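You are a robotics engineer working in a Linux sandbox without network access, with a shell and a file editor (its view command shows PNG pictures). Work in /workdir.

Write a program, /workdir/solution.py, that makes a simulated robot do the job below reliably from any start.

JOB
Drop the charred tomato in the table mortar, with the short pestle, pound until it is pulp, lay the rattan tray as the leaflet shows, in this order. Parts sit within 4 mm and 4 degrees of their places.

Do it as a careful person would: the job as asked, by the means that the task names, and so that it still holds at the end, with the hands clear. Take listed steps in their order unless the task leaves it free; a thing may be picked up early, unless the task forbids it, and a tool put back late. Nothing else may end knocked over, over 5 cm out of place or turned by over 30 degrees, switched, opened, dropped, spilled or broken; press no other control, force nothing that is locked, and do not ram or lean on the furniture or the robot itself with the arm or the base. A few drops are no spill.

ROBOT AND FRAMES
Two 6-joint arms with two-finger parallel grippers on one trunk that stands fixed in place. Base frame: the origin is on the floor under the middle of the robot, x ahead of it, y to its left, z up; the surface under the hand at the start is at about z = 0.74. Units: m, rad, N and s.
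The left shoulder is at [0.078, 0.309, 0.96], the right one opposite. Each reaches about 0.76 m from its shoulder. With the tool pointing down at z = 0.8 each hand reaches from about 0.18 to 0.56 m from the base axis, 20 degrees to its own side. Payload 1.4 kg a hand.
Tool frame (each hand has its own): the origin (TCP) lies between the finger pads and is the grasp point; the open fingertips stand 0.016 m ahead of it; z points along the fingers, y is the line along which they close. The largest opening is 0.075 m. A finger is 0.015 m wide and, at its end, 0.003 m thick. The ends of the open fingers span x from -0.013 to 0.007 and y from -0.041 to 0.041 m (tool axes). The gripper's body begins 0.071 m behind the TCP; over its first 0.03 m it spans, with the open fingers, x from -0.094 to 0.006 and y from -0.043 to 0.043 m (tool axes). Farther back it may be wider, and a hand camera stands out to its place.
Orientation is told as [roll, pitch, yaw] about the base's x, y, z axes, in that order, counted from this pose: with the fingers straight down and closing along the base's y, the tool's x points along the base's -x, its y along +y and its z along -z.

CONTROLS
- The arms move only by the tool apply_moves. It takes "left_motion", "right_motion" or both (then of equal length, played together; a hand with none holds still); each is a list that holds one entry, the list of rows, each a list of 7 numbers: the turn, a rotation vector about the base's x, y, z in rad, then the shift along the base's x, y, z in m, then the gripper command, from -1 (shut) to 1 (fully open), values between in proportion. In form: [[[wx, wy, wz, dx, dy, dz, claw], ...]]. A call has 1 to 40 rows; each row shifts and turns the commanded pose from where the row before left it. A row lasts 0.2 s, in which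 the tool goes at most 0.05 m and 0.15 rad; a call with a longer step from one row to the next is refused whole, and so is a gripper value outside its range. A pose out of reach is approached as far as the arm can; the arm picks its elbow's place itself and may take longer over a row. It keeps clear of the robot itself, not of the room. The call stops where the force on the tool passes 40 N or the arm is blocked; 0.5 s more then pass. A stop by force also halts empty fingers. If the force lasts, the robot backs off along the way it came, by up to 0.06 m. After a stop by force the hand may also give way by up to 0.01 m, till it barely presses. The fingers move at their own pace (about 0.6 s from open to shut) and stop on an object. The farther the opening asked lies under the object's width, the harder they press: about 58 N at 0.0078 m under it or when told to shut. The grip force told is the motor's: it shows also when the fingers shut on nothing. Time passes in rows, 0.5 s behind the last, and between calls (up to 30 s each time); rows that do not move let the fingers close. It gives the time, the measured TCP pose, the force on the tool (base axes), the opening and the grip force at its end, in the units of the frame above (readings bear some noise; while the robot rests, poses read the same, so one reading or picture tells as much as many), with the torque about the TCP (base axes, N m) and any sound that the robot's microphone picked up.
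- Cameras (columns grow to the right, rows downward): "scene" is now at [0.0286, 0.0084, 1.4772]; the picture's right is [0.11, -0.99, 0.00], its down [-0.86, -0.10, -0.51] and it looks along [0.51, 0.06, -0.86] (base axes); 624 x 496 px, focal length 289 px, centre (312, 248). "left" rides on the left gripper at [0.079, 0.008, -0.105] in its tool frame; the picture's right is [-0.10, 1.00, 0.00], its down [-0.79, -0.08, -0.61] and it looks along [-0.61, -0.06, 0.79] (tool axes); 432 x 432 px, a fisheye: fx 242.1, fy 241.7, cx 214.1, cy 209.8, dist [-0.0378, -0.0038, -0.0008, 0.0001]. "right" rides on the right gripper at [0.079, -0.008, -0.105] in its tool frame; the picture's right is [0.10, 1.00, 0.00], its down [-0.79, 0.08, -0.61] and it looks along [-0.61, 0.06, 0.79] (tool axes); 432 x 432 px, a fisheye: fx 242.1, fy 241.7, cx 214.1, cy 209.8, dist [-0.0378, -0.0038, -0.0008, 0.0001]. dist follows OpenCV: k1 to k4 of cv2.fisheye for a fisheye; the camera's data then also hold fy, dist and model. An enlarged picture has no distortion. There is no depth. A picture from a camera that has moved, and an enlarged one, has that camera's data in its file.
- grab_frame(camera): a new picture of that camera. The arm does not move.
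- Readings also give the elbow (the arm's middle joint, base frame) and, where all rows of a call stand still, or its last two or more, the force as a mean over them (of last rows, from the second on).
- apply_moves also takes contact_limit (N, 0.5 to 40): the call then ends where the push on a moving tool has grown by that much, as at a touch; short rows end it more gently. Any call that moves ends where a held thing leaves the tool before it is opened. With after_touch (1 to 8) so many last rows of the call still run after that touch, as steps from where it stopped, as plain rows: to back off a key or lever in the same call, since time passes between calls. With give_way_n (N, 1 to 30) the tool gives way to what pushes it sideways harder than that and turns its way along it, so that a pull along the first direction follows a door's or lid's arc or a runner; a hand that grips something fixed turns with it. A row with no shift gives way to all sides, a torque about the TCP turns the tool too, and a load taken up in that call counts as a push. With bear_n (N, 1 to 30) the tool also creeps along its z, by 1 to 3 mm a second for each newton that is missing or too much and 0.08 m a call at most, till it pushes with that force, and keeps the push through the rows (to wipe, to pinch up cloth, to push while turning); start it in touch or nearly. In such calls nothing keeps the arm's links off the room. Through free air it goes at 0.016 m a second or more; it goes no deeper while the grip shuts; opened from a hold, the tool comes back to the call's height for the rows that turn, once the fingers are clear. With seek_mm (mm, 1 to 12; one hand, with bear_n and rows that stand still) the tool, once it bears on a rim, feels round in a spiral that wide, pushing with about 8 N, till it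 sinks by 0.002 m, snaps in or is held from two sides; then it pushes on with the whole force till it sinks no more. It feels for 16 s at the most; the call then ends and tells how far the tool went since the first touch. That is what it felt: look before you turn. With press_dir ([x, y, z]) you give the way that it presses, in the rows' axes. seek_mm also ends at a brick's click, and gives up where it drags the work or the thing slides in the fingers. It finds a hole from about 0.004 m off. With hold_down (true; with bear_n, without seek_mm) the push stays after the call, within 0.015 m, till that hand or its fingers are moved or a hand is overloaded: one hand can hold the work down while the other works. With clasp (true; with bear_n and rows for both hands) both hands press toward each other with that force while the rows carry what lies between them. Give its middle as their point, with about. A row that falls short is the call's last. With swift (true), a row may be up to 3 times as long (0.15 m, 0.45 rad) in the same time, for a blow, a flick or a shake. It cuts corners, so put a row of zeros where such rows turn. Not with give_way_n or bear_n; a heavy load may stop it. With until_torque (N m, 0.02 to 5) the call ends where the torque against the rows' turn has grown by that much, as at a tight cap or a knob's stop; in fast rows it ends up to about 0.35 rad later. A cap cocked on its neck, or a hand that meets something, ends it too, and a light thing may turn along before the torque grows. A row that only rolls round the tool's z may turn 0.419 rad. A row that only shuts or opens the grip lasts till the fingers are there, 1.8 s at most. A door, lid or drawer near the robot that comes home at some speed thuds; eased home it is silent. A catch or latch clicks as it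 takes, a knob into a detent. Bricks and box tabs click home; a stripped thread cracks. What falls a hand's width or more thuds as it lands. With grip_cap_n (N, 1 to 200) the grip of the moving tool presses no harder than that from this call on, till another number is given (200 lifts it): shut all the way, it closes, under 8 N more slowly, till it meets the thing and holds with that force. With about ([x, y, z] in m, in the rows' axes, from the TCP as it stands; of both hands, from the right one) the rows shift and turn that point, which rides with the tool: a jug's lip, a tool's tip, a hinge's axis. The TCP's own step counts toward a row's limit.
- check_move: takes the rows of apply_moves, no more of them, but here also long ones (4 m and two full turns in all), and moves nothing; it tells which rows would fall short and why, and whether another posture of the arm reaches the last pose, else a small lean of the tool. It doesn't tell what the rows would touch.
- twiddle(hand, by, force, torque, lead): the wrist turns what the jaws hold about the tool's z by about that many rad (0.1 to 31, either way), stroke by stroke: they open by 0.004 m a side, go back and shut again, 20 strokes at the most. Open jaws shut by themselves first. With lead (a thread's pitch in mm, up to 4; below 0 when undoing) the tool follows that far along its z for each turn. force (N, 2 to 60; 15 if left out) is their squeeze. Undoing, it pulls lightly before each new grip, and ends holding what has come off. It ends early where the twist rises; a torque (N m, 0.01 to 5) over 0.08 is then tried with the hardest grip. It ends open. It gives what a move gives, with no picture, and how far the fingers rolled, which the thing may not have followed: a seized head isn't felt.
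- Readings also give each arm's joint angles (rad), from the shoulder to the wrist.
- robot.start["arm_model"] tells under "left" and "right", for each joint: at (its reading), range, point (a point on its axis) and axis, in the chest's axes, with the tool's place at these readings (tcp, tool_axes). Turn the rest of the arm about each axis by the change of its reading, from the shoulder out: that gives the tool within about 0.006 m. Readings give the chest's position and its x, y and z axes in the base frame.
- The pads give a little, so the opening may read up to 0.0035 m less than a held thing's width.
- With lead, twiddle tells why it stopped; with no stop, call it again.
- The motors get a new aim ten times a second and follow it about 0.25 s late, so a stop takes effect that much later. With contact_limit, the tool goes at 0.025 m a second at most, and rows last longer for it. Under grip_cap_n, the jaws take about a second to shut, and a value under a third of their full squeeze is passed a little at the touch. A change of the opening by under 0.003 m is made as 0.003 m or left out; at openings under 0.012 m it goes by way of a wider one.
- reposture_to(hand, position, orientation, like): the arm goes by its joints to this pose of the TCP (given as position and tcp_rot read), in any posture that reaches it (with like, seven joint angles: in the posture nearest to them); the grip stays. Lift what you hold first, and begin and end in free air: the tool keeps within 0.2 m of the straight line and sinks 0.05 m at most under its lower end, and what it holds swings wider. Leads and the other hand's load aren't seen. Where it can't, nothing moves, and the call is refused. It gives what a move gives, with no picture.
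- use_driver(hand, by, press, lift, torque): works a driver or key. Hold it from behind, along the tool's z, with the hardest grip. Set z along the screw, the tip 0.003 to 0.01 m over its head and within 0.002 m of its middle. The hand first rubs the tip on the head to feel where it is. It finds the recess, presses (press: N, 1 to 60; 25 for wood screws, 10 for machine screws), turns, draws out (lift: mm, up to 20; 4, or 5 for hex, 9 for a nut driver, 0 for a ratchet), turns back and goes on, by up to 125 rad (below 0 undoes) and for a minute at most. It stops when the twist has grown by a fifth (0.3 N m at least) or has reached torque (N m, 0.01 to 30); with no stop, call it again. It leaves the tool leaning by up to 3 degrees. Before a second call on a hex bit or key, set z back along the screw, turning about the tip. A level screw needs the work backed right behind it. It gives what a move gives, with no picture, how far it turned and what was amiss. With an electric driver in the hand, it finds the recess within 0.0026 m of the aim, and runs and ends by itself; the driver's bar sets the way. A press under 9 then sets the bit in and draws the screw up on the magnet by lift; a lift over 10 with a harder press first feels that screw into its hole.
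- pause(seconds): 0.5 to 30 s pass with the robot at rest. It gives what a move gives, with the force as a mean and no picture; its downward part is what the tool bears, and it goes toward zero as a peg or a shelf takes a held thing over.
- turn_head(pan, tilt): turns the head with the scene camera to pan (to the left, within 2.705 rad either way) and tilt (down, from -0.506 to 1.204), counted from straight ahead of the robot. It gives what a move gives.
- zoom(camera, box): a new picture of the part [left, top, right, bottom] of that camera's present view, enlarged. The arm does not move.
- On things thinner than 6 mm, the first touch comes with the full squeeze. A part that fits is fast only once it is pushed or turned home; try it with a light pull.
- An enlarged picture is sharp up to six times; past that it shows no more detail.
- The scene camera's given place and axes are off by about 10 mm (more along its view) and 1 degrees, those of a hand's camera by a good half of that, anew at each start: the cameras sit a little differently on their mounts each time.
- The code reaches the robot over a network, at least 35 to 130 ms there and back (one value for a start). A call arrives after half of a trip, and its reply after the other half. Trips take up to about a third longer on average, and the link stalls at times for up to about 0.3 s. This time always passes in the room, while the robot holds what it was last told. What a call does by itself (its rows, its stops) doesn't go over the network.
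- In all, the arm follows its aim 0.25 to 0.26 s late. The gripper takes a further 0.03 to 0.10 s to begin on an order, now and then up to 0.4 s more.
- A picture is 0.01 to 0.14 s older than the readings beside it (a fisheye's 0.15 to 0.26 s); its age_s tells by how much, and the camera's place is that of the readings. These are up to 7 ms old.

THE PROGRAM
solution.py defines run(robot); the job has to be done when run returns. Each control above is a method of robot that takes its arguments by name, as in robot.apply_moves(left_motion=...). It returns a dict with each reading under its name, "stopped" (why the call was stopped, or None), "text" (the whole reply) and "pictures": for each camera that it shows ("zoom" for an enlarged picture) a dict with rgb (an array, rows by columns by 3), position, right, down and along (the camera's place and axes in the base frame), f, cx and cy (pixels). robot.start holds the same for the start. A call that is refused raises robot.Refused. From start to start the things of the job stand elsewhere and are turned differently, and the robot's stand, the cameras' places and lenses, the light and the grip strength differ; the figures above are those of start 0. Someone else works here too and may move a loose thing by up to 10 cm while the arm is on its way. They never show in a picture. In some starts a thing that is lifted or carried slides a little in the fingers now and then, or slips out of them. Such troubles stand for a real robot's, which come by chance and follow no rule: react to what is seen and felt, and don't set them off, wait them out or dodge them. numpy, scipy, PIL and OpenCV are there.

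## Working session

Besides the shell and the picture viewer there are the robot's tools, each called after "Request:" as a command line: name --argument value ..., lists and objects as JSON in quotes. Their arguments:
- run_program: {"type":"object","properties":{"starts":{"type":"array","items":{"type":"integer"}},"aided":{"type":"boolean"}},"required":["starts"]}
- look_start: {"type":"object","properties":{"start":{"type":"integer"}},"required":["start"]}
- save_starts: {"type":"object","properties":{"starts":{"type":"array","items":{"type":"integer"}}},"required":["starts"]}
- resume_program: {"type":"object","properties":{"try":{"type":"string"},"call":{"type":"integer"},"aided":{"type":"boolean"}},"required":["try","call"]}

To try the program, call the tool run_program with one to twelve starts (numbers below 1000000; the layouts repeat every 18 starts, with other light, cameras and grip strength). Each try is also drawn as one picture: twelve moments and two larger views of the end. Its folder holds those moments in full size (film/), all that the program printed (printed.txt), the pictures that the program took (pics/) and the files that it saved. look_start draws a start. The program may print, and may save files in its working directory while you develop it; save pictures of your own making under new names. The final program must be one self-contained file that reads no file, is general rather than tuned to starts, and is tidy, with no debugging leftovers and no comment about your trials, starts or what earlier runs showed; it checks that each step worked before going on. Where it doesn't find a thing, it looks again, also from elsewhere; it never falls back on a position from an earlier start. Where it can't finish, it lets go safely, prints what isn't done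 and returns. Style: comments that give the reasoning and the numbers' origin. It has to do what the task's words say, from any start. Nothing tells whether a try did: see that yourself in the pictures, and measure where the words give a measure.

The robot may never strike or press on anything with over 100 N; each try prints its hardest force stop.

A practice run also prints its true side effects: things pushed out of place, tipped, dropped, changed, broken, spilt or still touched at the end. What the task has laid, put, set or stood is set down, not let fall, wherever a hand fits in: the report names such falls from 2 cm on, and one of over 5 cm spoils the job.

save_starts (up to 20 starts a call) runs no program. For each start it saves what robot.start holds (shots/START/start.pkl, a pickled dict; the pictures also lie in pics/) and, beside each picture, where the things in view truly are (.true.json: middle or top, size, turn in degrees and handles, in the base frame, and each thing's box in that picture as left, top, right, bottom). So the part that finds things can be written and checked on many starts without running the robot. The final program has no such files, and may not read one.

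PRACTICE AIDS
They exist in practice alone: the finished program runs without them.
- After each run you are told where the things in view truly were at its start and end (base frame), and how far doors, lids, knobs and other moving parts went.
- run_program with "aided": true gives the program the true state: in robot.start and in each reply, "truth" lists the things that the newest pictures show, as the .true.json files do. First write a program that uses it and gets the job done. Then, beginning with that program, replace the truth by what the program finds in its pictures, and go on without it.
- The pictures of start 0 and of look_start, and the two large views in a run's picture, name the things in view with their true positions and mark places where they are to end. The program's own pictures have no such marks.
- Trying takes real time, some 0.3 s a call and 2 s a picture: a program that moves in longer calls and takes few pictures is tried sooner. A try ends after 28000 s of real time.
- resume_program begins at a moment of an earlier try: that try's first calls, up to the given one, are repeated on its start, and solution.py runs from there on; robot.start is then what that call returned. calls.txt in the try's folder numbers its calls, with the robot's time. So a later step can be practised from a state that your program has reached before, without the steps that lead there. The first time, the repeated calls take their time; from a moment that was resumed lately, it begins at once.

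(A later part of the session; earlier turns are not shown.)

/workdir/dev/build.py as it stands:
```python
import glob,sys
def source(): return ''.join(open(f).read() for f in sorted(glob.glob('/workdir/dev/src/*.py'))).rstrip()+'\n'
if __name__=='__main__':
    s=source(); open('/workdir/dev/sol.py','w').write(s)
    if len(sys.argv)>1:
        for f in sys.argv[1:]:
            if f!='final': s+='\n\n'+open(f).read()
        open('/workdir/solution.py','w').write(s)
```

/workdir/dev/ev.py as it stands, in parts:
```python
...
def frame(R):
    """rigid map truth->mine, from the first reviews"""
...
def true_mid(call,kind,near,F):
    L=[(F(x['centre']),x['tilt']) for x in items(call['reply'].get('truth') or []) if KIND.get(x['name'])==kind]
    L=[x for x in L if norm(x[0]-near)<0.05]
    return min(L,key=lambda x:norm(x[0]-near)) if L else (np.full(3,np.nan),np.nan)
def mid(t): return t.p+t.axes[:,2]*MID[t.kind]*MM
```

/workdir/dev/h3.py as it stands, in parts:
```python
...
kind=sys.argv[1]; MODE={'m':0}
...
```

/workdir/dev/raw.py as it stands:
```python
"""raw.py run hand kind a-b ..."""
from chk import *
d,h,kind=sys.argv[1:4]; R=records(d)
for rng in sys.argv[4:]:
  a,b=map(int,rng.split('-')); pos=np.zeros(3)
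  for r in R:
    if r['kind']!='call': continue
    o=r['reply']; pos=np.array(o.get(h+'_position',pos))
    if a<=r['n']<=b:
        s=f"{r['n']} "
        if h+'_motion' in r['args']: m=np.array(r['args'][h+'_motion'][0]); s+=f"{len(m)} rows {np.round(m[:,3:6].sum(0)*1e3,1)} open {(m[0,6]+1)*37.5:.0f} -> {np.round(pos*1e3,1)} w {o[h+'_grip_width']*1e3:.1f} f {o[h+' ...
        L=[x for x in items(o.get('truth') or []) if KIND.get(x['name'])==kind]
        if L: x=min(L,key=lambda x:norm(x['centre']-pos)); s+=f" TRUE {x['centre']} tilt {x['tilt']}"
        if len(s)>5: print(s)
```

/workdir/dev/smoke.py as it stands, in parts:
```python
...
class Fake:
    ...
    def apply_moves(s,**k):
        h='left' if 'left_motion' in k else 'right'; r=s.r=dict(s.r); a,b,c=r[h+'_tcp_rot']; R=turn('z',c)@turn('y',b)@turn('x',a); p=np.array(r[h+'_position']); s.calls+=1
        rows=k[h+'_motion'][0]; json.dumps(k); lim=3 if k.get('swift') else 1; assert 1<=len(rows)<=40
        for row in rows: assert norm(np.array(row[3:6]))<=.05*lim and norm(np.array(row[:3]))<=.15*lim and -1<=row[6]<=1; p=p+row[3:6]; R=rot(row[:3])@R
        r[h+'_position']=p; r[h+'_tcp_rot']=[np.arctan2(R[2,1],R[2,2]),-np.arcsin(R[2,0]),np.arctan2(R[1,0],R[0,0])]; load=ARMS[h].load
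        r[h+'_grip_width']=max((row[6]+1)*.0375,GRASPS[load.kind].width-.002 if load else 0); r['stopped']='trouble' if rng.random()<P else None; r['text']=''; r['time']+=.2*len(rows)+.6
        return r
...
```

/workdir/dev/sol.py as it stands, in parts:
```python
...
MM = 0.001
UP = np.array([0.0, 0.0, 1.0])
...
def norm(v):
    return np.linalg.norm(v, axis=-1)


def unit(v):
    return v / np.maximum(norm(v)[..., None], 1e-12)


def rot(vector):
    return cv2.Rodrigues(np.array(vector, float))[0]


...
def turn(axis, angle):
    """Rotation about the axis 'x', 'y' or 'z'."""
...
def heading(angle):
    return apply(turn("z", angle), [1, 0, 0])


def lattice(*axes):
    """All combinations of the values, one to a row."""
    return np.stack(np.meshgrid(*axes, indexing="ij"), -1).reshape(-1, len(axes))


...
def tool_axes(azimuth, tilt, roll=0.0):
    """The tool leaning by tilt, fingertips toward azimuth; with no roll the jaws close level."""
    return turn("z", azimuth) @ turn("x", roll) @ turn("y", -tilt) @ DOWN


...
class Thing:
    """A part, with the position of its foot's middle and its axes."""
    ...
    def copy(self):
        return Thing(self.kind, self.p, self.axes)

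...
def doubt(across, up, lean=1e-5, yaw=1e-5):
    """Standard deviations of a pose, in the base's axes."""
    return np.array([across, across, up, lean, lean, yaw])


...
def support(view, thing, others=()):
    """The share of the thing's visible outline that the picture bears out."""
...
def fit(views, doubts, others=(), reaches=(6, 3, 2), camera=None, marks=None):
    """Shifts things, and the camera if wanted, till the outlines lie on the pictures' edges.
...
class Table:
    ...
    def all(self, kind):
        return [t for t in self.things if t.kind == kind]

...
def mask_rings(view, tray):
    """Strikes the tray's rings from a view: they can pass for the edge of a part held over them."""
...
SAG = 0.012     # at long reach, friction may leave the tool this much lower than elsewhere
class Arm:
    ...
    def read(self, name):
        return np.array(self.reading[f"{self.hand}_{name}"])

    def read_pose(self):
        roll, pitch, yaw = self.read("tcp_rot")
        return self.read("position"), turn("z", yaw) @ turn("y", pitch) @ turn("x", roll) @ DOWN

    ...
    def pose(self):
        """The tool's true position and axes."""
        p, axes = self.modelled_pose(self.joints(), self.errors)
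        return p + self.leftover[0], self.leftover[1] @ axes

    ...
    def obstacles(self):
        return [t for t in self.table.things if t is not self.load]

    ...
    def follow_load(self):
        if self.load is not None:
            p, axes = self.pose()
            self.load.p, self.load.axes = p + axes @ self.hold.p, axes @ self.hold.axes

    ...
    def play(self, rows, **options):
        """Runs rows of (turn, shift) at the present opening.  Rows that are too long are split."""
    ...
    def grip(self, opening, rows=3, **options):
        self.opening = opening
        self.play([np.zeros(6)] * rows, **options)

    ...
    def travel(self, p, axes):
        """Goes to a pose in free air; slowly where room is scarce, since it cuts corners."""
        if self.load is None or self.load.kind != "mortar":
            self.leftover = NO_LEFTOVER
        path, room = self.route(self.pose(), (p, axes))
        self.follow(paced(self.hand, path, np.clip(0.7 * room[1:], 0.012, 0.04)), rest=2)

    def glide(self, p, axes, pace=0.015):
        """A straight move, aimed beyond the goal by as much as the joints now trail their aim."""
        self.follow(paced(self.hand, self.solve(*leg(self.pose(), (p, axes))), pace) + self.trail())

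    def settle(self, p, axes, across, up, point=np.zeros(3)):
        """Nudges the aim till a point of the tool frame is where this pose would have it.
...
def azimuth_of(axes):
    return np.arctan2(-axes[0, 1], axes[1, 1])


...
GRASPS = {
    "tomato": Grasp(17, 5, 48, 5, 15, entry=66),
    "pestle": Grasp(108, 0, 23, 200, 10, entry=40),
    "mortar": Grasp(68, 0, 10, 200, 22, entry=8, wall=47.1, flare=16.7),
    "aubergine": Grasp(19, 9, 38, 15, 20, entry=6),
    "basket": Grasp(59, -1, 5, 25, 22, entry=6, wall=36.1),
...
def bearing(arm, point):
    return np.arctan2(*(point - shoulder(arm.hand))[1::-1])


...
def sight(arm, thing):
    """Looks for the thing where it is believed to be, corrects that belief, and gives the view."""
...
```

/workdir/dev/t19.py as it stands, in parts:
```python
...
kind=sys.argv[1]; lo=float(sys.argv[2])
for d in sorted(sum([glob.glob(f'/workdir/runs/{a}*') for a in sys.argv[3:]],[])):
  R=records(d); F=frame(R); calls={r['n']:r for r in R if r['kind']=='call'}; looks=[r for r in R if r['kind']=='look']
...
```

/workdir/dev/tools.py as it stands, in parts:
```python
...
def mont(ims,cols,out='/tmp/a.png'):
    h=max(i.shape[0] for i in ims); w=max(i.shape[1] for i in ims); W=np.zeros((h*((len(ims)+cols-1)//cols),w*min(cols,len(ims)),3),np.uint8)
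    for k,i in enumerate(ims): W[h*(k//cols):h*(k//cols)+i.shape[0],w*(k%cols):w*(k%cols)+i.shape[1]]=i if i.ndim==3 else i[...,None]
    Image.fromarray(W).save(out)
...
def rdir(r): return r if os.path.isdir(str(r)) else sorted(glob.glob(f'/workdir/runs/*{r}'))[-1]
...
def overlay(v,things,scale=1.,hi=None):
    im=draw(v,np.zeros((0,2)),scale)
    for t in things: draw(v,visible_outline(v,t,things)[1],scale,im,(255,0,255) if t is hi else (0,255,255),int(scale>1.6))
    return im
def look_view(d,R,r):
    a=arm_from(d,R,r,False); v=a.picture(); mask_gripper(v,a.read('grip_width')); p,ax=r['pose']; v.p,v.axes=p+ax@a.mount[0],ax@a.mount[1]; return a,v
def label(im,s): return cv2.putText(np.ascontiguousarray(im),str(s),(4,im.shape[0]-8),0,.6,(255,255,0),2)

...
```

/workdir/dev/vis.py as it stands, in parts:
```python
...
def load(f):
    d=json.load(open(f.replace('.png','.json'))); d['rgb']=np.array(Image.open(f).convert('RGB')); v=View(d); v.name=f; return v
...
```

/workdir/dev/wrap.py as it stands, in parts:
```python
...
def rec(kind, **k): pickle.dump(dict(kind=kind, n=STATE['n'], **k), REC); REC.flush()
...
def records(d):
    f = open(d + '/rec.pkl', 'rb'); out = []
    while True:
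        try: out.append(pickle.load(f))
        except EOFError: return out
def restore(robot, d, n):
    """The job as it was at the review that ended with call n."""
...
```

View /tmp/a.png

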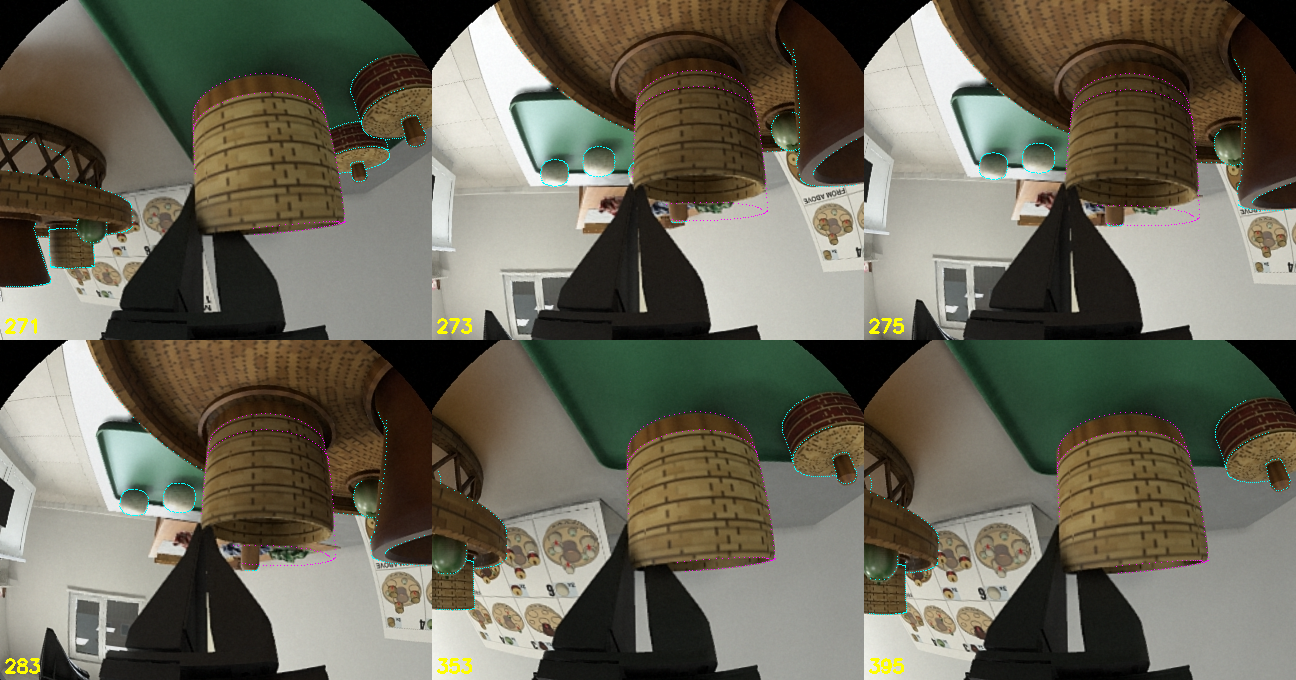

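```bash
cd /workdir/dev; cat > sl2.py <<'EOF'
"""true slides between consecutive looks"""
from ev import *
tot={}
for d in sorted(sum([glob.glob(f'/workdir/runs/{a}*') for a in sys.argv[1:]],[])):
    if not os.path.exists(d+'/rec.pkl'): continue
    R=records(d); calls={r['n']:r for r in R if r['kind']=='call'}
    try: F=frame(R)
    except Exception: continue
    prev=None; out=[]
    for r in R:
        if r['kind']=='call' and 'left the tool' in (r['reply'].get('stopped') or ''): out.append(f"{r['n']}OUT:{prev and prev[0][:3]}")
        if r['kind']!='look': continue
        h=r['arm']['hold']
        if not h: prev=None; continue
        p,ax=r['pose']; t=Thing(*h); tr,tilt=true_mid(calls[r['n']],t.kind,p+ax@mid(t),F)
        if np.isnan(tr[0]): continue
        loc=(tr-p)@ax; rd=r['arm']['reading']; hand=r['arm']['hand']; w,f=rd[hand+'_grip_width']*1e3,rd[hand+'_grip_force']
        if prev and prev[0]==t.kind:
            dl=ax@(loc-prev[1])*1e3@turn('z',azimuth_of(ax))
            if norm(dl)>3.5: out.append(f"{r['n']}{t.kind[:3]}{np.round(dl).astype(int)}w{prev[2]:.0f}>{w:.0f} f{prev[3]:.0f} err{norm(tr-p-ax@mid(t))*1e3:.0f};".replace('  ',' ').replace('[ ','['))
        else: tot[t.kind]=tot.get(t.kind,0)+1
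        prev=t.kind,loc,w,f
    if out: print(d[14:],*out)
print(tot)
EOF
python sl2.py 009 01
```

```text
010_start0 156aub[-4 -4 0]w35>35 f11 err7; 158aub[1 0 -4]w35>35 f11 err7; 329OUT:ric 365OUT:None 485lid[-3 0 2]w18>18 f28 err4;
010_start1 163aub[-1 -4 2]w34>34 f10 err7; 358ric[-3 3 1]w51>51 f5 err1; 424lid[-3 2 3]w17>17 f28 err4; 467lid[-3 2 0]w17>17 f26 err1; 514lid[-1 0 3]w17>17 f30 err3;
010_start3 350bas[-1 -3 4]w4>4 f27 err1; 533ric[1 -2 -3]w51>51 f8 err1; 561lid[5 -3 17]w17>17 f30 err19;
010_start6 175aub[-2 -5 2]w35>35 f10 err7;
012_start20 266bas[2  0 -10]w4>3 f24 err3; 365OUT:ric
012_start22 296mor[-3 -2 -4]w11>11 f52 err1; 433OUT:bas 471bas[-1 0 -6]w4>4 f26 err2;
012_start24 278aub[0 -1 -4]w34>34 f13 err1; 485OUT:ric
012_start26 394OUT:ric
014_start28 291bas[0 0 -6]w4>4 f27 err8;
014_start32 492lid[-1 3 2]w17>17 f27 err2;
015_start28 337bas[1 1 -4]w4>4 f27 err1;
015_start40 225aub[-4 0 0]w35>35 f10 err4;
016_start25 351OUT:ric 362OUT:None
016_start34 125mor[-2 2 -5]w10>10 f59 err4;
019_start101 273bas[10  4 -22]w6>2 f40 err12;
019_start102 161aub[-1 0 -5]w35>35 f11 err5; 167aub[1 0 5]w35>35 f11 err1;
{'tomato': 54, 'pestle': 44, 'mortar': 48, 'aubergine': 188, 'basket': 128, 'rice ball': 102, 'lid': 89}
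```

```bash
cd /workdir/dev; ls ../runs/018_start102/pics | grep png | sort -n | awk -F'[_.]' '$1>250 && $1<500 {printf "%s%s ", $1, substr($2,1,1)}'; echo; awk '/PICK left basket/{f=1} /PICK .* rice/{f=0} f' ../runs/019_start102/log.txt | grep -v "gripped w [2-9][0-9]" | grep -E "PICK|PUT|held|lower|release|SETBACK|DONE|gripped|settle|room" | head -62 | sed 's/look .* held/held/' | cut -c1-110 | awk '/gripped/{g=$5"/"$7; next} {print $0, g; g=""}'; grep calibrated ../runs/019_start102/log.txt
```

```text
251r 254r 257r 260r 263r 268z 269z 270z 273l 276l 279l 282z 283z 284z 286l 289l 296z 297z 298z 300l 302l 310l 312l 314l 324l 330l 339l 351z 352z 353z 355l 358l 362l 364l 366l 375l 384l 393l 403l 413l 421z 422z 423z 426l 428l 434l 441l 451l 459l 465l 472z 473s 474z 475z 476z 478l 480l 486z 487z 488z 491l 493l 499z 
261 401 PICK left basket [368.8 286.2 745. ] tilt 48 
264 408   settle 1 [-1.1  2.9  8.8] [0.5 1.5 0.6] ang 0.2 
269 413   settle 3 [-0.7 -1.1 -0.6] [ 0.1 -0.7 -0.4] ang 0.2 
272 419   held [-4.6  4.3  0.1] [-1.6 -4.3  3.8] lean 4.8 4.6/24.5
272 419  PUT [635.9  30.4 808.5] 
272 419 SETBACK the basket cannot be set down as it is held 
277 424  PUT [369.1 285.9 745. ] 
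279 428   held [ 0. -0.  0.] [0. 0. 0.] lean 0.9 4.6/24.0
281 431   held [ 0. -0.  0.] [0. 0. 0.] lean 0.2 4.6/24.3
281 431   settle 0 [1.6 0.8 1.8] [1.6 0.8 1.8] ang 0.2 
284 434   lower 3 [11.7  1.1 10.2] F [-1.3 -0.2  7. ] 
287 437   held [ 0. -0.  0.] [0. 0. 0.] lean 0.3 4.6/24.8
287 437   settle 0 [-1.8  0.3 -3.1] [-1.8  0.3 -3.1] ang 0.5 
290 441   lower 3 [9.8 1.8 9.9] F [-1.4 -0.8  7.5] 
293 444   held [-1.9 -3.9  3.5] [ 0.7 -2.  -4.4] lean 3.7 4.6/24.3
296 447   settle 3 [ 2.  -3.8 -4.5] [-1.9  1.  -2.6] ang 0.8 
299 450   lower 3 [11.4  1.   7.6] F [-0.6  0.   3.9] 
302 453   held [ 0. -0.  0.] [0. 0. 0.] lean 0.8 4.6/24.7
303 455   settle 1 [-3.3 -1.9 -4.3] [-2.2 -1.5 -2.3] ang 0.7 
306 458   lower 3 [11.8  1.4  7.4] F [0.  0.  6.1] 
309 461   held [-0.5 -1.   4. ] [ 0.3 -2.5 -1.5] lean 2.2 4.6/24.2
310 462   settle 1 [-0.6 -2.  -8.2] [-0.2  1.8 -1.5] ang 0.7 
313 465   lower 3 [5.  0.  2.8] F [-1.3  0.8  3.1] 
313 465   release off [5.  1.5 2.8] lean 1.7 F [-1.3  0.8  3.1] 
319 472 PICK left basket [374.  289.4 745. ] tilt 48 
322 480   settle 1 [0.6 3.5 8. ] [-0.5  0.2  0.3] ang 0.2 
326 484   settle 2 [-0.6 -1.2 -0.9] [ 0.9 -0.6 -0.7] ang 0.2 
329 488   held [-1.3  1.8  0.3] [ 0.4 -2.   1.4] lean 1.2 5.9/24.1
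329 488  PUT [635.9  30.4 808.5] 
331 498   held [ 0. -0.  0.] [0. 0. 0.] lean 0.4 5.8/23.5
333 500   held [ 0. -0.  0.] [0. 0. 0.] lean 0.3 5.8/23.2
333 500   settle 0 [-0.2  0.4 -1.5] [-0.2  0.4 -1.5] ang 0.3 
336 504   lower 3 [ 2.4 -0.5  1.9] F [ 3.3 -0.8  2.8] 
336 504   release off [ 2.4 -0.5  1.9] lean 0.7 F [ 3.3 -0.8  2.8] 
342 514 DONE basket [ 2.7 -1.2 -0. ] 
342 514 PICK left basket [481.1 288.7 745. ] tilt 27 
344 520   settle 0 [-0.5  2.6  7.3] [-0.5  2.6  7.3] ang 0.4 
348 525   settle 2 [ 0.5 -1.6  1.4] [-0.3 -0.3 -1. ] ang 0.2 
351 530   held [-2.6  1.8 -1.3] [-1.8  0.1  3.3] lean 3.5 4.6/25.7
351 530  PUT [467.2 -68.9 808.5] 
353 538   held [ 0.  0. -0.] [0. 0. 0.] lean 0.2 4.6/25.2
355 540   held [-0.  0. -0.] [0. 0. 0.] lean 0.2 4.6/25.6
355 540   settle 0 [ 0.6  0.8 -4. ] [ 0.6  0.8 -4. ] ang 0.4 
358 544   lower 3 [ 0.4 -0.3 -1.1] F [ 1.1 -1.   1.8] 
358 544   release off [ 0.4 -0.3 -1.1] lean 0.4 F [ 1.1 -1.   1.8] 
364 554 DONE basket [ 0.3  0.2 -0. ] 
364 554 PICK left basket [593.2 291.1 745. ] tilt 27 
366 560   settle 0 [-1.1  2.   9.8] [-1.1  2.   9.8] ang 0.7 
369 564   settle 1 [ 0.7 -1.2  0.1] [ 0.5 -0.9 -0.4] ang 0.3 
 15 22 calibrated left 4 mount [ 3.7 -0.2 -2.2] [ 1.  -0.3 -0.1 -1.4 -2.1  0.7] [-18.1 -18.5   1.4] [ 0.7 -0.4  0.1]
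 24 46 calibrated right 4 mount [-13.   -0.8   8.8] [ 0.7 -0.8  0.2  0.7 -2.  -3. ] [ -6.  -19.6  -2.1] [-0.  -0.1  0.1]
```

```bash
cd /workdir/dev; python raw.py 019_start102 left basket 269-272 281-285 326-329 333-337 | cut -c1-150; cat > mp.py <<'EOF'
"""mp.py scale cols run n n n: raw pictures by file number"""
from tools import *
s=float(sys.argv[1]); ims=[]
for n in sys.argv[4:]:
    im=np.array(Image.open(glob.glob(f'{rdir(sys.argv[3])}/pics/{int(n):03d}_*.png')[0]).convert('RGB')); k=s*432/im.shape[1]
    ims.append(label(cv2.resize(im,None,fx=k,fy=k,interpolation=cv2.INTER_AREA)[:int(343*s)],n))
mont(ims,int(sys.argv[2]))
EOF
python mp.py 0.75 4 018_start102 279 312 366 403 426 428 434 441 451 459 465 474
```

```text
269 2 rows [1.  0.6 0.8] open 23 -> [386.4 338.9 794.1] w 22.6 f 0.0 F [0.3, 0.5, 1.6] t 413.4   TRUE [0.381, 0.305, 0.779] tilt 0
270 8 rows [0. 0. 0.] open 0 -> [386.7 340.5 794.4] w 6.9 f 44.9 F [-0.3, -0.6, 0.0] t 416.5   TRUE [0.382, 0.306, 0.781] tilt 3
271 5 rows [ 0.1  0.2 40.4] open 0 -> [383.6 339.4 830.4] w 4.6 f 24.5 F [1.7, -0.1, -0.5] t 418.6   TRUE [0.384, 0.304, 0.815] tilt 9
272  TRUE [0.384, 0.304, 0.815] tilt 9
281  TRUE [0.389, 0.303, 0.788] tilt 7
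282 2 rows [-1.1 -0.6 -6. ] open 0 -> [390.7 338.8 797.6] w 4.6 f 24.0 F [-0.2, 0.2, 1.2] t 432.2   TRUE [0.39, 0.303, 0.784] tilt 8
283 2 rows [-2.3 -0.2 -6. ] open 0 -> [393.6 338.9 797.5] w 4.6 f 23.9 F [0.0, -1.0, 3.1] t 433.2   TRUE [0.394, 0.303, 0.784] tilt 9
284 2 rows [-5.1 -0.3 -6. ] open 0 -> [396.4 339.4 797.3] w 4.6 f 24.5 F [-1.3, -0.2, 7.0] t 434.2   TRUE [0.397, 0.303, 0.785] tilt 11
285 4 rows [13.   1.2  9.7] open 0 -> [400.4 339.5 798.2] w 4.6 f 24.3 F [0.7, -0.4, 1.7] t 435.9   TRUE [0.401, 0.302, 0.786] tilt 12
326 2 rows [0.5 0.9 0.8] open 23 -> [392.1 342.6 794. ] w 22.7 f 0.0 F [-0.4, -0.4, 0.7] t 483.8   TRUE [0.387, 0.308, 0.779] tilt 0
327 8 rows [0. 0. 0.] open 0 -> [392.2 343.6 794.5] w 6.2 f 46.5 F [-0.7, -0.4, -0.2] t 486.9   TRUE [0.386, 0.309, 0.78] tilt 2
328 5 rows [-0.3  0.  40.4] open 0 -> [387.9 342.3 830.5] w 5.9 f 24.1 F [-0.1, 0.0, -1.5] t 488.5   TRUE [0.383, 0.308, 0.815] tilt 3
329  TRUE [0.383, 0.308, 0.815] tilt 3
333  TRUE [0.647, 0.047, 0.852] tilt 1
334 2 rows [ 0.2 -0.2 -6. ] open 0 -> [666.9  73.3 868.8] w 5.8 f 23.7 F [0.3, 0.5, 0.5] t 501.5   TRUE [0.648, 0.046, 0.85] tilt 2
335 2 rows [-0.5  0.3 -6. ] open 0 -> [666.1  73.5 862.4] w 5.8 f 23.7 F [0.2, 0.0, 0.0] t 502.5   TRUE [0.648, 0.046, 0.843] tilt 2
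336 2 rows [ 0.1  0.1 -3.9] open 0 -> [668.   73.3 862. ] w 5.8 f 23.6 F [3.3, -0.8, 2.8] t 503.5   TRUE [0.649, 0.046, 0.843] tilt 2
337 4 rows [0. 0. 0.] open 17 -> [668.1  72.9 859.6] w 16.8 f 0.1 F [1.6, -0.3, -0.1] t 505.2   TRUE [0.649, 0.045, 0.842] tilt 0
```

View /tmp/a.png

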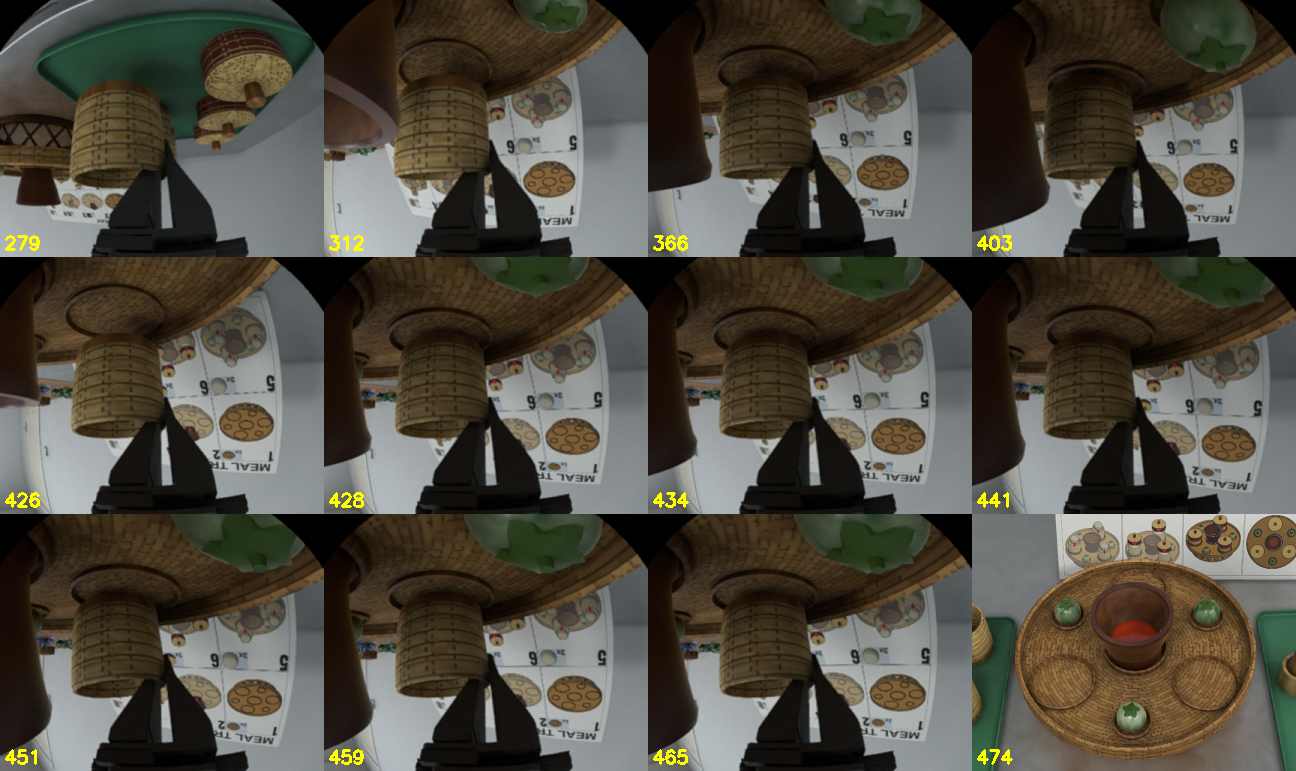

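```bash
cd /workdir/dev; cat > bg.py <<'EOF'
"""basket grips by tilt"""
from ev import *
rows={}
for d in sorted(sum([glob.glob(f'/workdir/runs/{a}*') for a in sys.argv[2:]],[])):
    if not os.path.exists(d+'/rec.pkl'): continue
    R=records(d); calls={r['n']:r for r in R if r['kind']=='call'}
    try: F=frame(R)
    except Exception: continue
    prev=None
    for r in R:
        if r['kind']!='look': continue
        h=r['arm']['hold']
        if h and h[0]==sys.argv[1] and not prev:
            p,ax=r['pose']; t=Thing(*h); tr,tilt=true_mid(calls[r['n']],t.kind,p+ax@mid(t),F); hand=r['arm']['hand']
            g=lambda n:'%.1f/%.0f'%(calls[n]['reply'][hand+'_grip_width']*1e3,calls[n]['reply'][hand+'_grip_force'])
            rows.setdefault(int(round(np.degrees(np.arccos(-ax[2,2]))/6)*6),[]).append(f"{g(r['n']-2)}>{g(r['n']-1)} T{tilt:.0f}e{np.degrees(np.arccos((ax@t.axes)[2,2])):.0f};")
        prev=h
for k in sorted(rows): print(k,len(rows[k]),*rows[k][-16:])
EOF
python bg.py basket 012 013 014 015 016 019; cat all2.sh; cat survey.py | head -30
```

```text
24 78 4.6/24>4.7/25 T5e4; 4.7/25>4.6/24 T5e5; 4.2/24>4.2/24 T5e4; 4.2/27>4.2/27 T4e4; 4.6/27>4.6/27 T3e3; 4.6/26>4.6/26 T3e3; 4.7/24>4.7/24 T3e3; 4.7/24>4.7/24 T4e3; 4.0/23>4.0/24 T4e4; 4.6/25>4.6/26 T3e4; 3.8/25>3.8/26 T5e4; 4.7/25>4.7/25 T4e4; 4.3/25>4.3/25 T5e4; 3.8/24>3.8/24 T5e4; 4.3/25>4.3/25 T5e4; 4.6/24>4.6/24 T3e4;
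30 13 5.0/25>5.0/25 T3e3; 4.8/28>4.8/28 T4e3; 4.6/25>4.6/24 T4e3; 4.7/26>4.7/26 T3e2; 4.8/25>4.8/25 T3e3; 4.2/28>4.2/27 T5e4; 4.8/24>4.8/24 T3e3; 4.9/27>4.9/27 T4e3; 4.7/25>4.7/25 T4e3; 4.3/26>4.3/27 T3e2; 4.6/24>4.6/25 T3e3; 4.6/27>4.6/27 T3e3; 4.7/26>4.7/26 T3e3;
36 9 4.9/28>4.9/28 T1e1; 5.3/26>5.3/26 T1e1; 4.5/24>4.5/24 T1e0; 5.1/25>5.1/25 T3e2; 5.0/24>5.1/25 T3e2; 5.3/26>5.3/26 T1e1; 5.3/24>5.3/25 T2e1; 5.5/26>5.5/26 T1e1; 5.1/25>5.1/24 T2e2;
42 14 5.6/24>5.6/24 T1e1; 6.2/41>6.2/42 T1e1; 6.6/42>6.6/42 T1e1; 5.6/27>5.6/27 T1e1; 6.4/48>6.4/48 T2e2; 6.7/34>6.5/32 T3e3; 6.0/26>6.0/26 T2e1; 5.9/27>5.9/27 T1e0; 5.7/23>5.7/24 T1e1; 5.6/27>5.6/28 T1e1; 6.2/23>6.2/24 T1e1; 6.2/40>6.2/40 T1e0; 6.2/23>6.2/24 T1e1; 6.4/30>6.4/28 T1e0;
48 3 6.1/41>6.1/41 T0e1; 6.9/45>4.6/24 T9e5; 6.2/46>5.9/24 T3e1;
export OMP_NUM_THREADS=1 OPENBLAS_NUM_THREADS=1; python t2.py 0 1 2 3 4 5 6 7 8 > /tmp/o1 2>&1 & sleep 2; python t2.py 9 10 11 12 13 14 15 16 17 > /tmp/o2 2>&1; wait; cat /tmp/o1 /tmp/o2
import numpy as np
from scipy.spatial.transform import Rotation
DOWN = np.diag([-1.0, 1.0, -1.0])
SIDE = {'left': 1.0, 'right': -1.0}
def rot(v): return Rotation.from_rotvec(np.asarray(v,float)).as_matrix()
def rotvec(R): return Rotation.from_matrix(R).as_rotvec()
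def rx(a): c,s=np.cos(a),np.sin(a); return np.array([[1,0,0],[0,c,-s],[0,s,c]])
def ry(a): c,s=np.cos(a),np.sin(a); return np.array([[c,0,s],[0,1,0],[-s,0,c]])
def rz(a): c,s=np.cos(a),np.sin(a); return np.array([[c,-s,0],[s,c,0],[0,0,1]])
def rpy(r): return rz(r[2])@ry(r[1])@rx(r[0])@DOWN
UPPER=0.264; FORE=np.hypot(0.245,0.06); FORE_RISE=np.arctan2(0.06,0.245)
WRIST=np.array([-0.044,0,-0.1663])
LO=np.array([-2.58,-1.536,-1.536,-3.107,-1.536,-2.059]); HI=np.array([2.58,2.059,1.483,-0.035,1.536,2.059])
def base(hand): return np.array([0.06,0.3*SIDE[hand],0.96])
def ik(hand,p,R):
    """q: yaw(+z), shoulder, elbow, wrist pitch (+y), roll (+x), spin (+z)"""
    w=p+R@WRIST-base(hand)
    q0=np.arctan2(w[1],w[0])
    M=rz(-q0)@R@DOWN
    a=-np.arcsin(np.clip(M[1,2],-1,1)); phi=np.arctan2(M[0,2],M[2,2]); b=np.arctan2(M[1,0],M[1,1])
    r=np.hypot(w[0],w[1])-0.02+0.074*np.sin(phi); z=w[2]+0.074*np.cos(phi)
    d=np.hypot(r,z)
    if d>UPPER+FORE-1e-4 or d<0.05: return None
    q1=np.arctan2(r,z)-np.arccos((UPPER**2+d*d-FORE**2)/(2*UPPER*d))
    q2=np.pi/2+FORE_RISE-np.arccos((UPPER**2+FORE**2-d*d)/(2*UPPER*FORE))
    return np.array([q0,q1,q2,phi-q1-q2,a,b])
def chain(hand,q):
    p=base(hand); pts=[p]; R=rz(q[0]); ax=[R[:,2]]
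    p=p+R@[0.02,0,0]; pts.append(p); ax.append(R[:,1]); R=R@ry(q[1])
    p=p+R@[0,0,UPPER]; pts.append(p); ax.append(R[:,1]); R=R@ry(q[2])
```

```bash
cd /workdir/dev; grep -B2 -m1 "PICK left basket" ../runs/016_start42/log.txt; cat > x5.py <<'EOF'
def experiment(robot):
    j = restore(robot, '/workdir/runs/016_start42', RESUME); a = j.arms[0]; T = j.table; a.reading = robot.start; a.aim = a.read_pose()
    def true():
        L = [x for x in (a.reading['truth']['things'] if isinstance(a.reading['truth'], dict) else a.reading['truth']) if x['name'] == 'rice basket']
        p, ax = a.read_pose(); x = min(L, key=lambda x: norm(x['centre'] - p)); return np.array(x['centre']), x['tilt']
    def g(): return '%.1f/%.0f T%d' % (a.read('grip_width') * 1e3, a.read('grip_force'), true()[1])
    for tilt, du, dv, force, swing in CONFIGS:
        b = sorted(T.all('basket'), key=lambda t: t.p[0])[0]; home = b.p.copy(); gr = GRASPS['basket']
        az = bearing(a, b.p) + np.radians(swing); axes = tool_axes(az, np.radians(tilt))
        p = b.p + gr.height * UP - gr.wall * heading(az + np.pi / 2) - axes @ gr.pad + du * MM * heading(az) + dv * MM * UP
        s = f'{tilt} du{du} dv{dv} f{force} sw{swing}:'
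        try:
            a.opening = gr.opening
            if norm(a.pose()[0] - p) > 0.1: a.travel(p + 0.05 * UP, axes)
            else: a.glide(p + (0.04 - dv * MM) * UP, axes)
            sight(a, b); p = p + b.p - home; a.settle(p + (0.04 - dv * MM) * UP, axes, 3 * MM, SAG); a.glide(p, axes); a.settle(p, axes, MM, 1.3 * MM)
            a.grip(0, rows=8, grip_cap_n=force); s += ' ' + g()
            a.glide(p + 0.04 * UP, axes); s += ' > ' + g(); c0 = true()[0] - a.pose()[0]
            a.play([np.r_[0, 0, 0, v] for v in np.array([[0, 0, .016], [0, 0, .04], [0, 0, .04], [0, -.04, 0], [0, -.04, 0], [0, 0, 0], [0, .04, 0], [0, .04, 0], [0, 0, -.04], [0, 0, -.04], [0, 0, -.016], [0, 0, 0]])] * 2)
            s += ' > ' + g() + ' slid ' + str(np.round((true()[0] - a.pose()[0] - c0) * 1e3))
            a.glide(p + 2 * MM * UP, axes); a.grip(gr.opening); a.glide(p + (0.04 - dv * MM) * UP, axes)
        except Setback as e: print(s, e); break
        print(s)
EOF
cat > x5c.py <<'EOF'
RESUME = 269
CONFIGS = [(48, du, dv, f, sw) for du, dv, f in [(0, 0, 25), (5, 0, 25), (5, 0, 12), (5, 0, 200), (4, 3, 25), (7, -6, 25), (7, -6, 12), (10, -14, 25), (10, -14, 12)] for sw in (0, 6, 12)]
EOF
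```

```text
241 378 review
241 378 DONE aubergine [-1.3  0.7 -0. ]
241 378 PICK left basket [364.1 384.4 745. ] tilt 39
```

```bash
cd /workdir/dev; sed -i 's/RESUME = 269/RESUME = 241/' x5c.py; python build.py wrap.py x5c.py x5.py
```

```text
(no output)
```

Request:
resume_program --try "016_start42" --call 241 --aided true

```text
start 42: the program ran to its end; ended at 836 s after 242 calls; force stops 0; side effects: none; picture: runs/020_start42/film.png
truly, at the start (base frame, m): charred tomato middle [0.547, -0.242, 0.761], turned -64.0 degrees; table mortar middle [0.403, -0.212, 0.786], turned -84.0 degrees; short pestle middle [0.529, -0.161, 0.815], turned -84.0 degrees; rattan tray middle [0.522, 0.092, 0.783], turned -91.0 degrees; rice basket middle [0.404, 0.378, 0.779], turned -89.0 degrees; sticky rice ball middle [0.388, -0.35, 0.767], turned -84.0 degrees; basket lid middle [0.402, 0.498, 0.771], turned -89.0 degrees; round aubergine middle [0.639, -0.323, 0.762], turned -84.0 degrees; rice basket middle [0.516, 0.38, 0.779], turned -89.0 degrees; sticky rice ball middle [0.472, -0.341, 0.767], turned -84.0 degrees; basket lid middle [0.514, 0.5, 0.771], turned -89.0 degrees; round aubergine middle [0.631, -0.249, 0.762], turned -84.0 degrees; rice basket middle [0.628, 0.382, 0.779], turned -89.0 degrees; sticky rice ball middle [0.557, -0.332, 0.767], turned -84.0 degrees; basket lid middle [0.626, 0.502, 0.771], turned -89.0 degrees; round aubergine middle [0.624, -0.174, 0.762], turned -84.0 degrees
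truly, at the end (base frame, m): table mortar middle [0.525, 0.09, 0.849], turned -29.0 degrees; short pestle middle [0.527, -0.161, 0.815], turned -84.0 degrees; rattan tray middle [0.522, 0.092, 0.783], turned -91.0 degrees; rice basket middle [0.496, 0.353, 0.779], turned 161.0 degrees; sticky rice ball middle [0.388, -0.35, 0.767], turned -84.0 degrees; basket lid middle [0.402, 0.498, 0.771], turned -89.0 degrees; round aubergine middle [0.582, 0.193, 0.825], turned 3.0 degrees; rice basket middle [0.57, 0.387, 0.779], turned -84.0 degrees; sticky rice ball middle [0.472, -0.341, 0.767], turned -84.0 degrees; basket lid middle [0.514, 0.5, 0.771], turned -89.0 degrees; round aubergine middle [0.579, -0.012, 0.825], turned -60.0 degrees; rice basket middle [0.645, 0.383, 0.779], turned -91.0 degrees; sticky rice ball middle [0.557, -0.332, 0.767], turned -84.0 degrees; basket lid middle [0.626, 0.502, 0.771], turned -89.0 degrees; round aubergine middle [0.403, 0.096, 0.825], turned -52.0 degrees; basket tray middle [0.515, 0.44, 0.747], turned -89.0 degrees
48 du0 dv0 f25 sw0: 6.5/30 T1 > 5.9/26 T2 > 5.9/27 T3 slid [ 0. -1.  0.]
48 du0 dv0 f25 sw6: 6.3/42 T1 > 6.3/42 T1 > 6.3/41 T2 slid [ 2. -1.  0.]
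48 du0 dv0 f25 sw12: 6.7/37 T1 > 6.7/38 T1 > 6.5/36 T2 slid [ 1. -2. -0.]
48 du5 dv0 f25 sw0: 6.1/45 T1 > 5.7/25 T1 > 5.5/25 T2 slid [1. 0. 0.]
48 du5 dv0 f25 sw6: 6.9/41 T3 > 6.9/40 T3 > 6.7/39 T3 slid [ 1. -1.  1.]
48 du5 dv0 f25 sw12: 6.1/29 T0 > 6.1/28 T1 > 6.1/28 T0 slid [ 0.  0. -1.]
48 du5 dv0 f12 sw0: 5.9/13 T3 > 5.5/10 T3 > 5.3/10 T4 slid [ 0. -0.  0.]
48 du5 dv0 f12 sw6: 7.6/16 T1 > 7.6/16 T1 > 7.6/16 T1 slid [ 1. -2.  1.]
48 du5 dv0 f12 sw12: 6.3/13 T1 > 5.9/11 T2 > 5.9/11 T3 slid [ 0. -0.  0.]
48 du5 dv0 f200 sw0: 5.5/55 T3 > 5.3/55 T2 > 5.3/55 T2 slid [1. 0. 0.]
48 du5 dv0 f200 sw6: 6.3/55 T1 > 6.3/55 T1 > 6.3/55 T1 slid [ 1. -0.  0.]
48 du5 dv0 f200 sw12: 6.3/55 T3 > 4.4/54 T7 > 4.4/55 T8 slid [0. 0. 1.]
48 du4 dv3 f25 sw0: 5.0/28 T1 > 5.0/28 T1 > 5.0/28 T1 slid [ 1. -1.  0.]
48 du4 dv3 f25 sw6: 5.7/28 T2 > 5.7/28 T1 > 5.7/28 T2 slid [ 1. -0.  1.]
48 du4 dv3 f25 sw12: 5.3/29 T1 > 5.3/28 T1 > 5.3/28 T0 slid [ 1.  0. -0.]
48 du7 dv-6 f25 sw0: 7.3/36 T3 > 5.3/26 T8 > 5.0/24 T12 slid [2. 0. 1.]
48 du7 dv-6 f25 sw6: 7.6/39 T2 > 7.6/38 T3 > 7.6/38 T2 slid [1. 0. 1.]
48 du7 dv-6 f25 sw12: 6.9/35 T2 > 5.7/26 T5 > 5.7/25 T6 slid [ 0. -1.  1.]
48 du7 dv-6 f12 sw0: 8.4/19 T1 > 6.3/13 T8 > 6.3/13 T9 slid [ 1. -1.  1.]
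48 du7 dv-6 f12 sw6: 7.8/8 T2 > 6.1/12 T5 > 6.1/13 T6 slid [ 1. -0.  1.]
48 du7 dv-6 f12 sw12: 8.2/9 T1 > 7.8/8 T1 > 7.8/7 T2 slid [ 0.  0. -0.]
48 du10 dv-14 f25 sw0: 11.5/23 T3 > 8.0/36 T7 > 8.0/37 T8 slid [-0. -0.  1.]
48 du10 dv-14 f25 sw6: the basket is not where it was
```

```bash
cd /workdir/dev; cat > hs.py <<'EOF'
"""held-part cases with truth"""
from ev import *
def cases(kind,*runs,only=None):
    for d in sorted(sum([glob.glob(f'/workdir/runs/{a}*') for a in runs],[])):
        if not os.path.exists(d+'/rec.pkl'): continue
        R=records(d); calls={r['n']:r for r in R if r['kind']=='call'}
        try: F=frame(R)
        except Exception: continue
        prev=None
        for r in R:
            if r['kind']!='look' or r.get('glance'): continue
            h=r['arm']['hold']; fresh=not prev; prev=h
            if not(h and h[0]==kind) or (only and r['n'] not in only): continue
            a,v=look_view(d,R,r); p,ax=r['pose']; tr,tilt=true_mid(calls[r['n']],kind,p+ax@mid(Thing(*h)),F)
            def reset(a=a,r=r): a.hold=Thing(*r['before']['arm']['hold']); a.follow_load()
            yield f"{d[14:17]}_{d[23:]}/{r['n']}",a,v,fresh,tr,tilt,reset
EOF
sed -i 's/norm(t\[1\]\[:2\]-x\[.centre.\]\[:2\])<0.03\]/norm(t[1][:2]-x["centre"][:2])<0.045]/' ev.py
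cat > t20.py <<'EOF'
from hs import *
ims=[]
for run,only in (('019_start102',(272,279,281,293)),('019_start101',(273,275))):
  for name,a,v,fresh,tr,tilt,reset in cases('basket',run,only=only):
    mask_rings(v,a.table.tray); others=a.obstacles(); p,axes=a.pose(); print(name,'true tilt',tilt,'was',(tr-mid(a.load))*1e3,'%.1f s %.2f'%(np.degrees(a.load.lean),support(v,a.load,others)))
    reset(); load=a.load; out=[]; t0=time.time(); u=unit(np.cross(axes[:,1],UP))
    for dz,t1,t2 in lattice((0,.008,.016,.024),(-.2,-.1,0,.1,.2),(-.1,0,.1)):
        tip=t1*axes[:,1]+t2*u; h=Thing('basket',p+rot(tip)@(load.p-p)-dz*UP,rot(tip)@load.axes); h.held_at=p
        fit([v],{h:doubt(4*MM,4*MM,.1,.1)},others,(10,6,3,2)); out.append((support(v,h,others),dz,t1,t2,h))
    out.sort(key=lambda o:-o[0])
    for s,dz,t1,t2,h in out[:12:3]: print('   %.2f'%s,dz,t1,t2,(tr-mid(h))*1e3,'%.1f'%np.degrees(h.lean))
    h=out[0][-1]; ims.append(label(overlay(v,[h],1,h)[:340],name))
print(time.time()-t0); mont(ims,3)
EOF
python t20.py
```

```text
019_102/272 true tilt 9 was [ 4.6  -1.5  -4.86] 4.8 s 0.61
   0.88 0.0 -0.2 -0.1 [-0.24  0.6  -1.09] 8.5
   0.88 0.008 -0.1 -0.1 [-0.28  0.62 -1.07] 8.5
   0.62 0.0 -0.1 -0.1 [ 5.61 -2.4  -5.25] 5.7
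   0.59 0.0 0.0 -0.1 [ 4.45 -1.41 -4.78] 4.7
019_102/279 true tilt 7 was [ 4.83 -1.26 -5.77] 0.9 s 0.59
   0.93 0.0 -0.2 0.0 [ 0.58  1.19 -1.95] 6.0
   0.93 0.008 0.0 -0.1 [ 0.52  1.17 -1.89] 6.0
   0.92 0.0 -0.1 0.1 [ 0.59  1.2  -1.96] 5.9
   0.67 0.008 0.2 0.0 [ 1.73  0.43 -3.51] 3.7
019_102/281 true tilt 7 was [ 5.54 -2.27 -5.76] 0.2 s 0.69
   0.91 0.0 -0.2 0.1 [ 1.32  0.22 -2.02] 6.5
   0.89 0.008 -0.2 -0.1 [ 1.29  0.2  -1.98] 6.6
   0.89 0.008 0.0 -0.1 [ 1.26  0.2  -1.96] 6.6
   0.78 0.008 0.1 -0.1 [ 2.76 -0.56 -3.99] 3.6
019_102/293 true tilt 7 was [ 2.4   0.2  -4.45] 3.7 s 0.74
   0.88 0.008 -0.1 0.0 [ 2.02  0.16 -3.44] 8.0
   0.87 0.0 0.0 0.1 [ 2.22  0.07 -3.64] 8.3
   0.87 0.0 -0.2 0.1 [ 2.2   0.09 -3.62] 8.2
   0.87 0.008 -0.1 -0.1 [ 2.22  0.06 -3.65] 8.4
019_101/273 true tilt 5 was [  1.42  -0.36 -12.04] 5.2 s 0.62
   0.88 0.016 -0.2 0.0 [-0.11 -0.02 -0.05] 5.0
   0.88 0.016 0.1 -0.1 [-0.18  0.05  0.05] 5.1
   0.88 0.016 0.0 -0.1 [-0.14  0.01 -0.  ] 5.1
   0.76 0.024 -0.1 0.1 [-0.81  0.63  0.77] 6.2
019_101/275 true tilt 5 was [  1.77  -1.   -12.35] 4.4 s 0.57
   0.89 0.008 0.0 0.1 [-0.06  0.38  0.31] 4.5
   0.88 0.008 -0.1 -0.1 [0.07 0.23 0.22] 4.3
   0.88 0.016 0.0 0.1 [0.02 0.33 0.28] 4.4
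   0.88 0.008 0.0 0.0 [0.07 0.19 0.23] 4.4
1.8422362804412842
```

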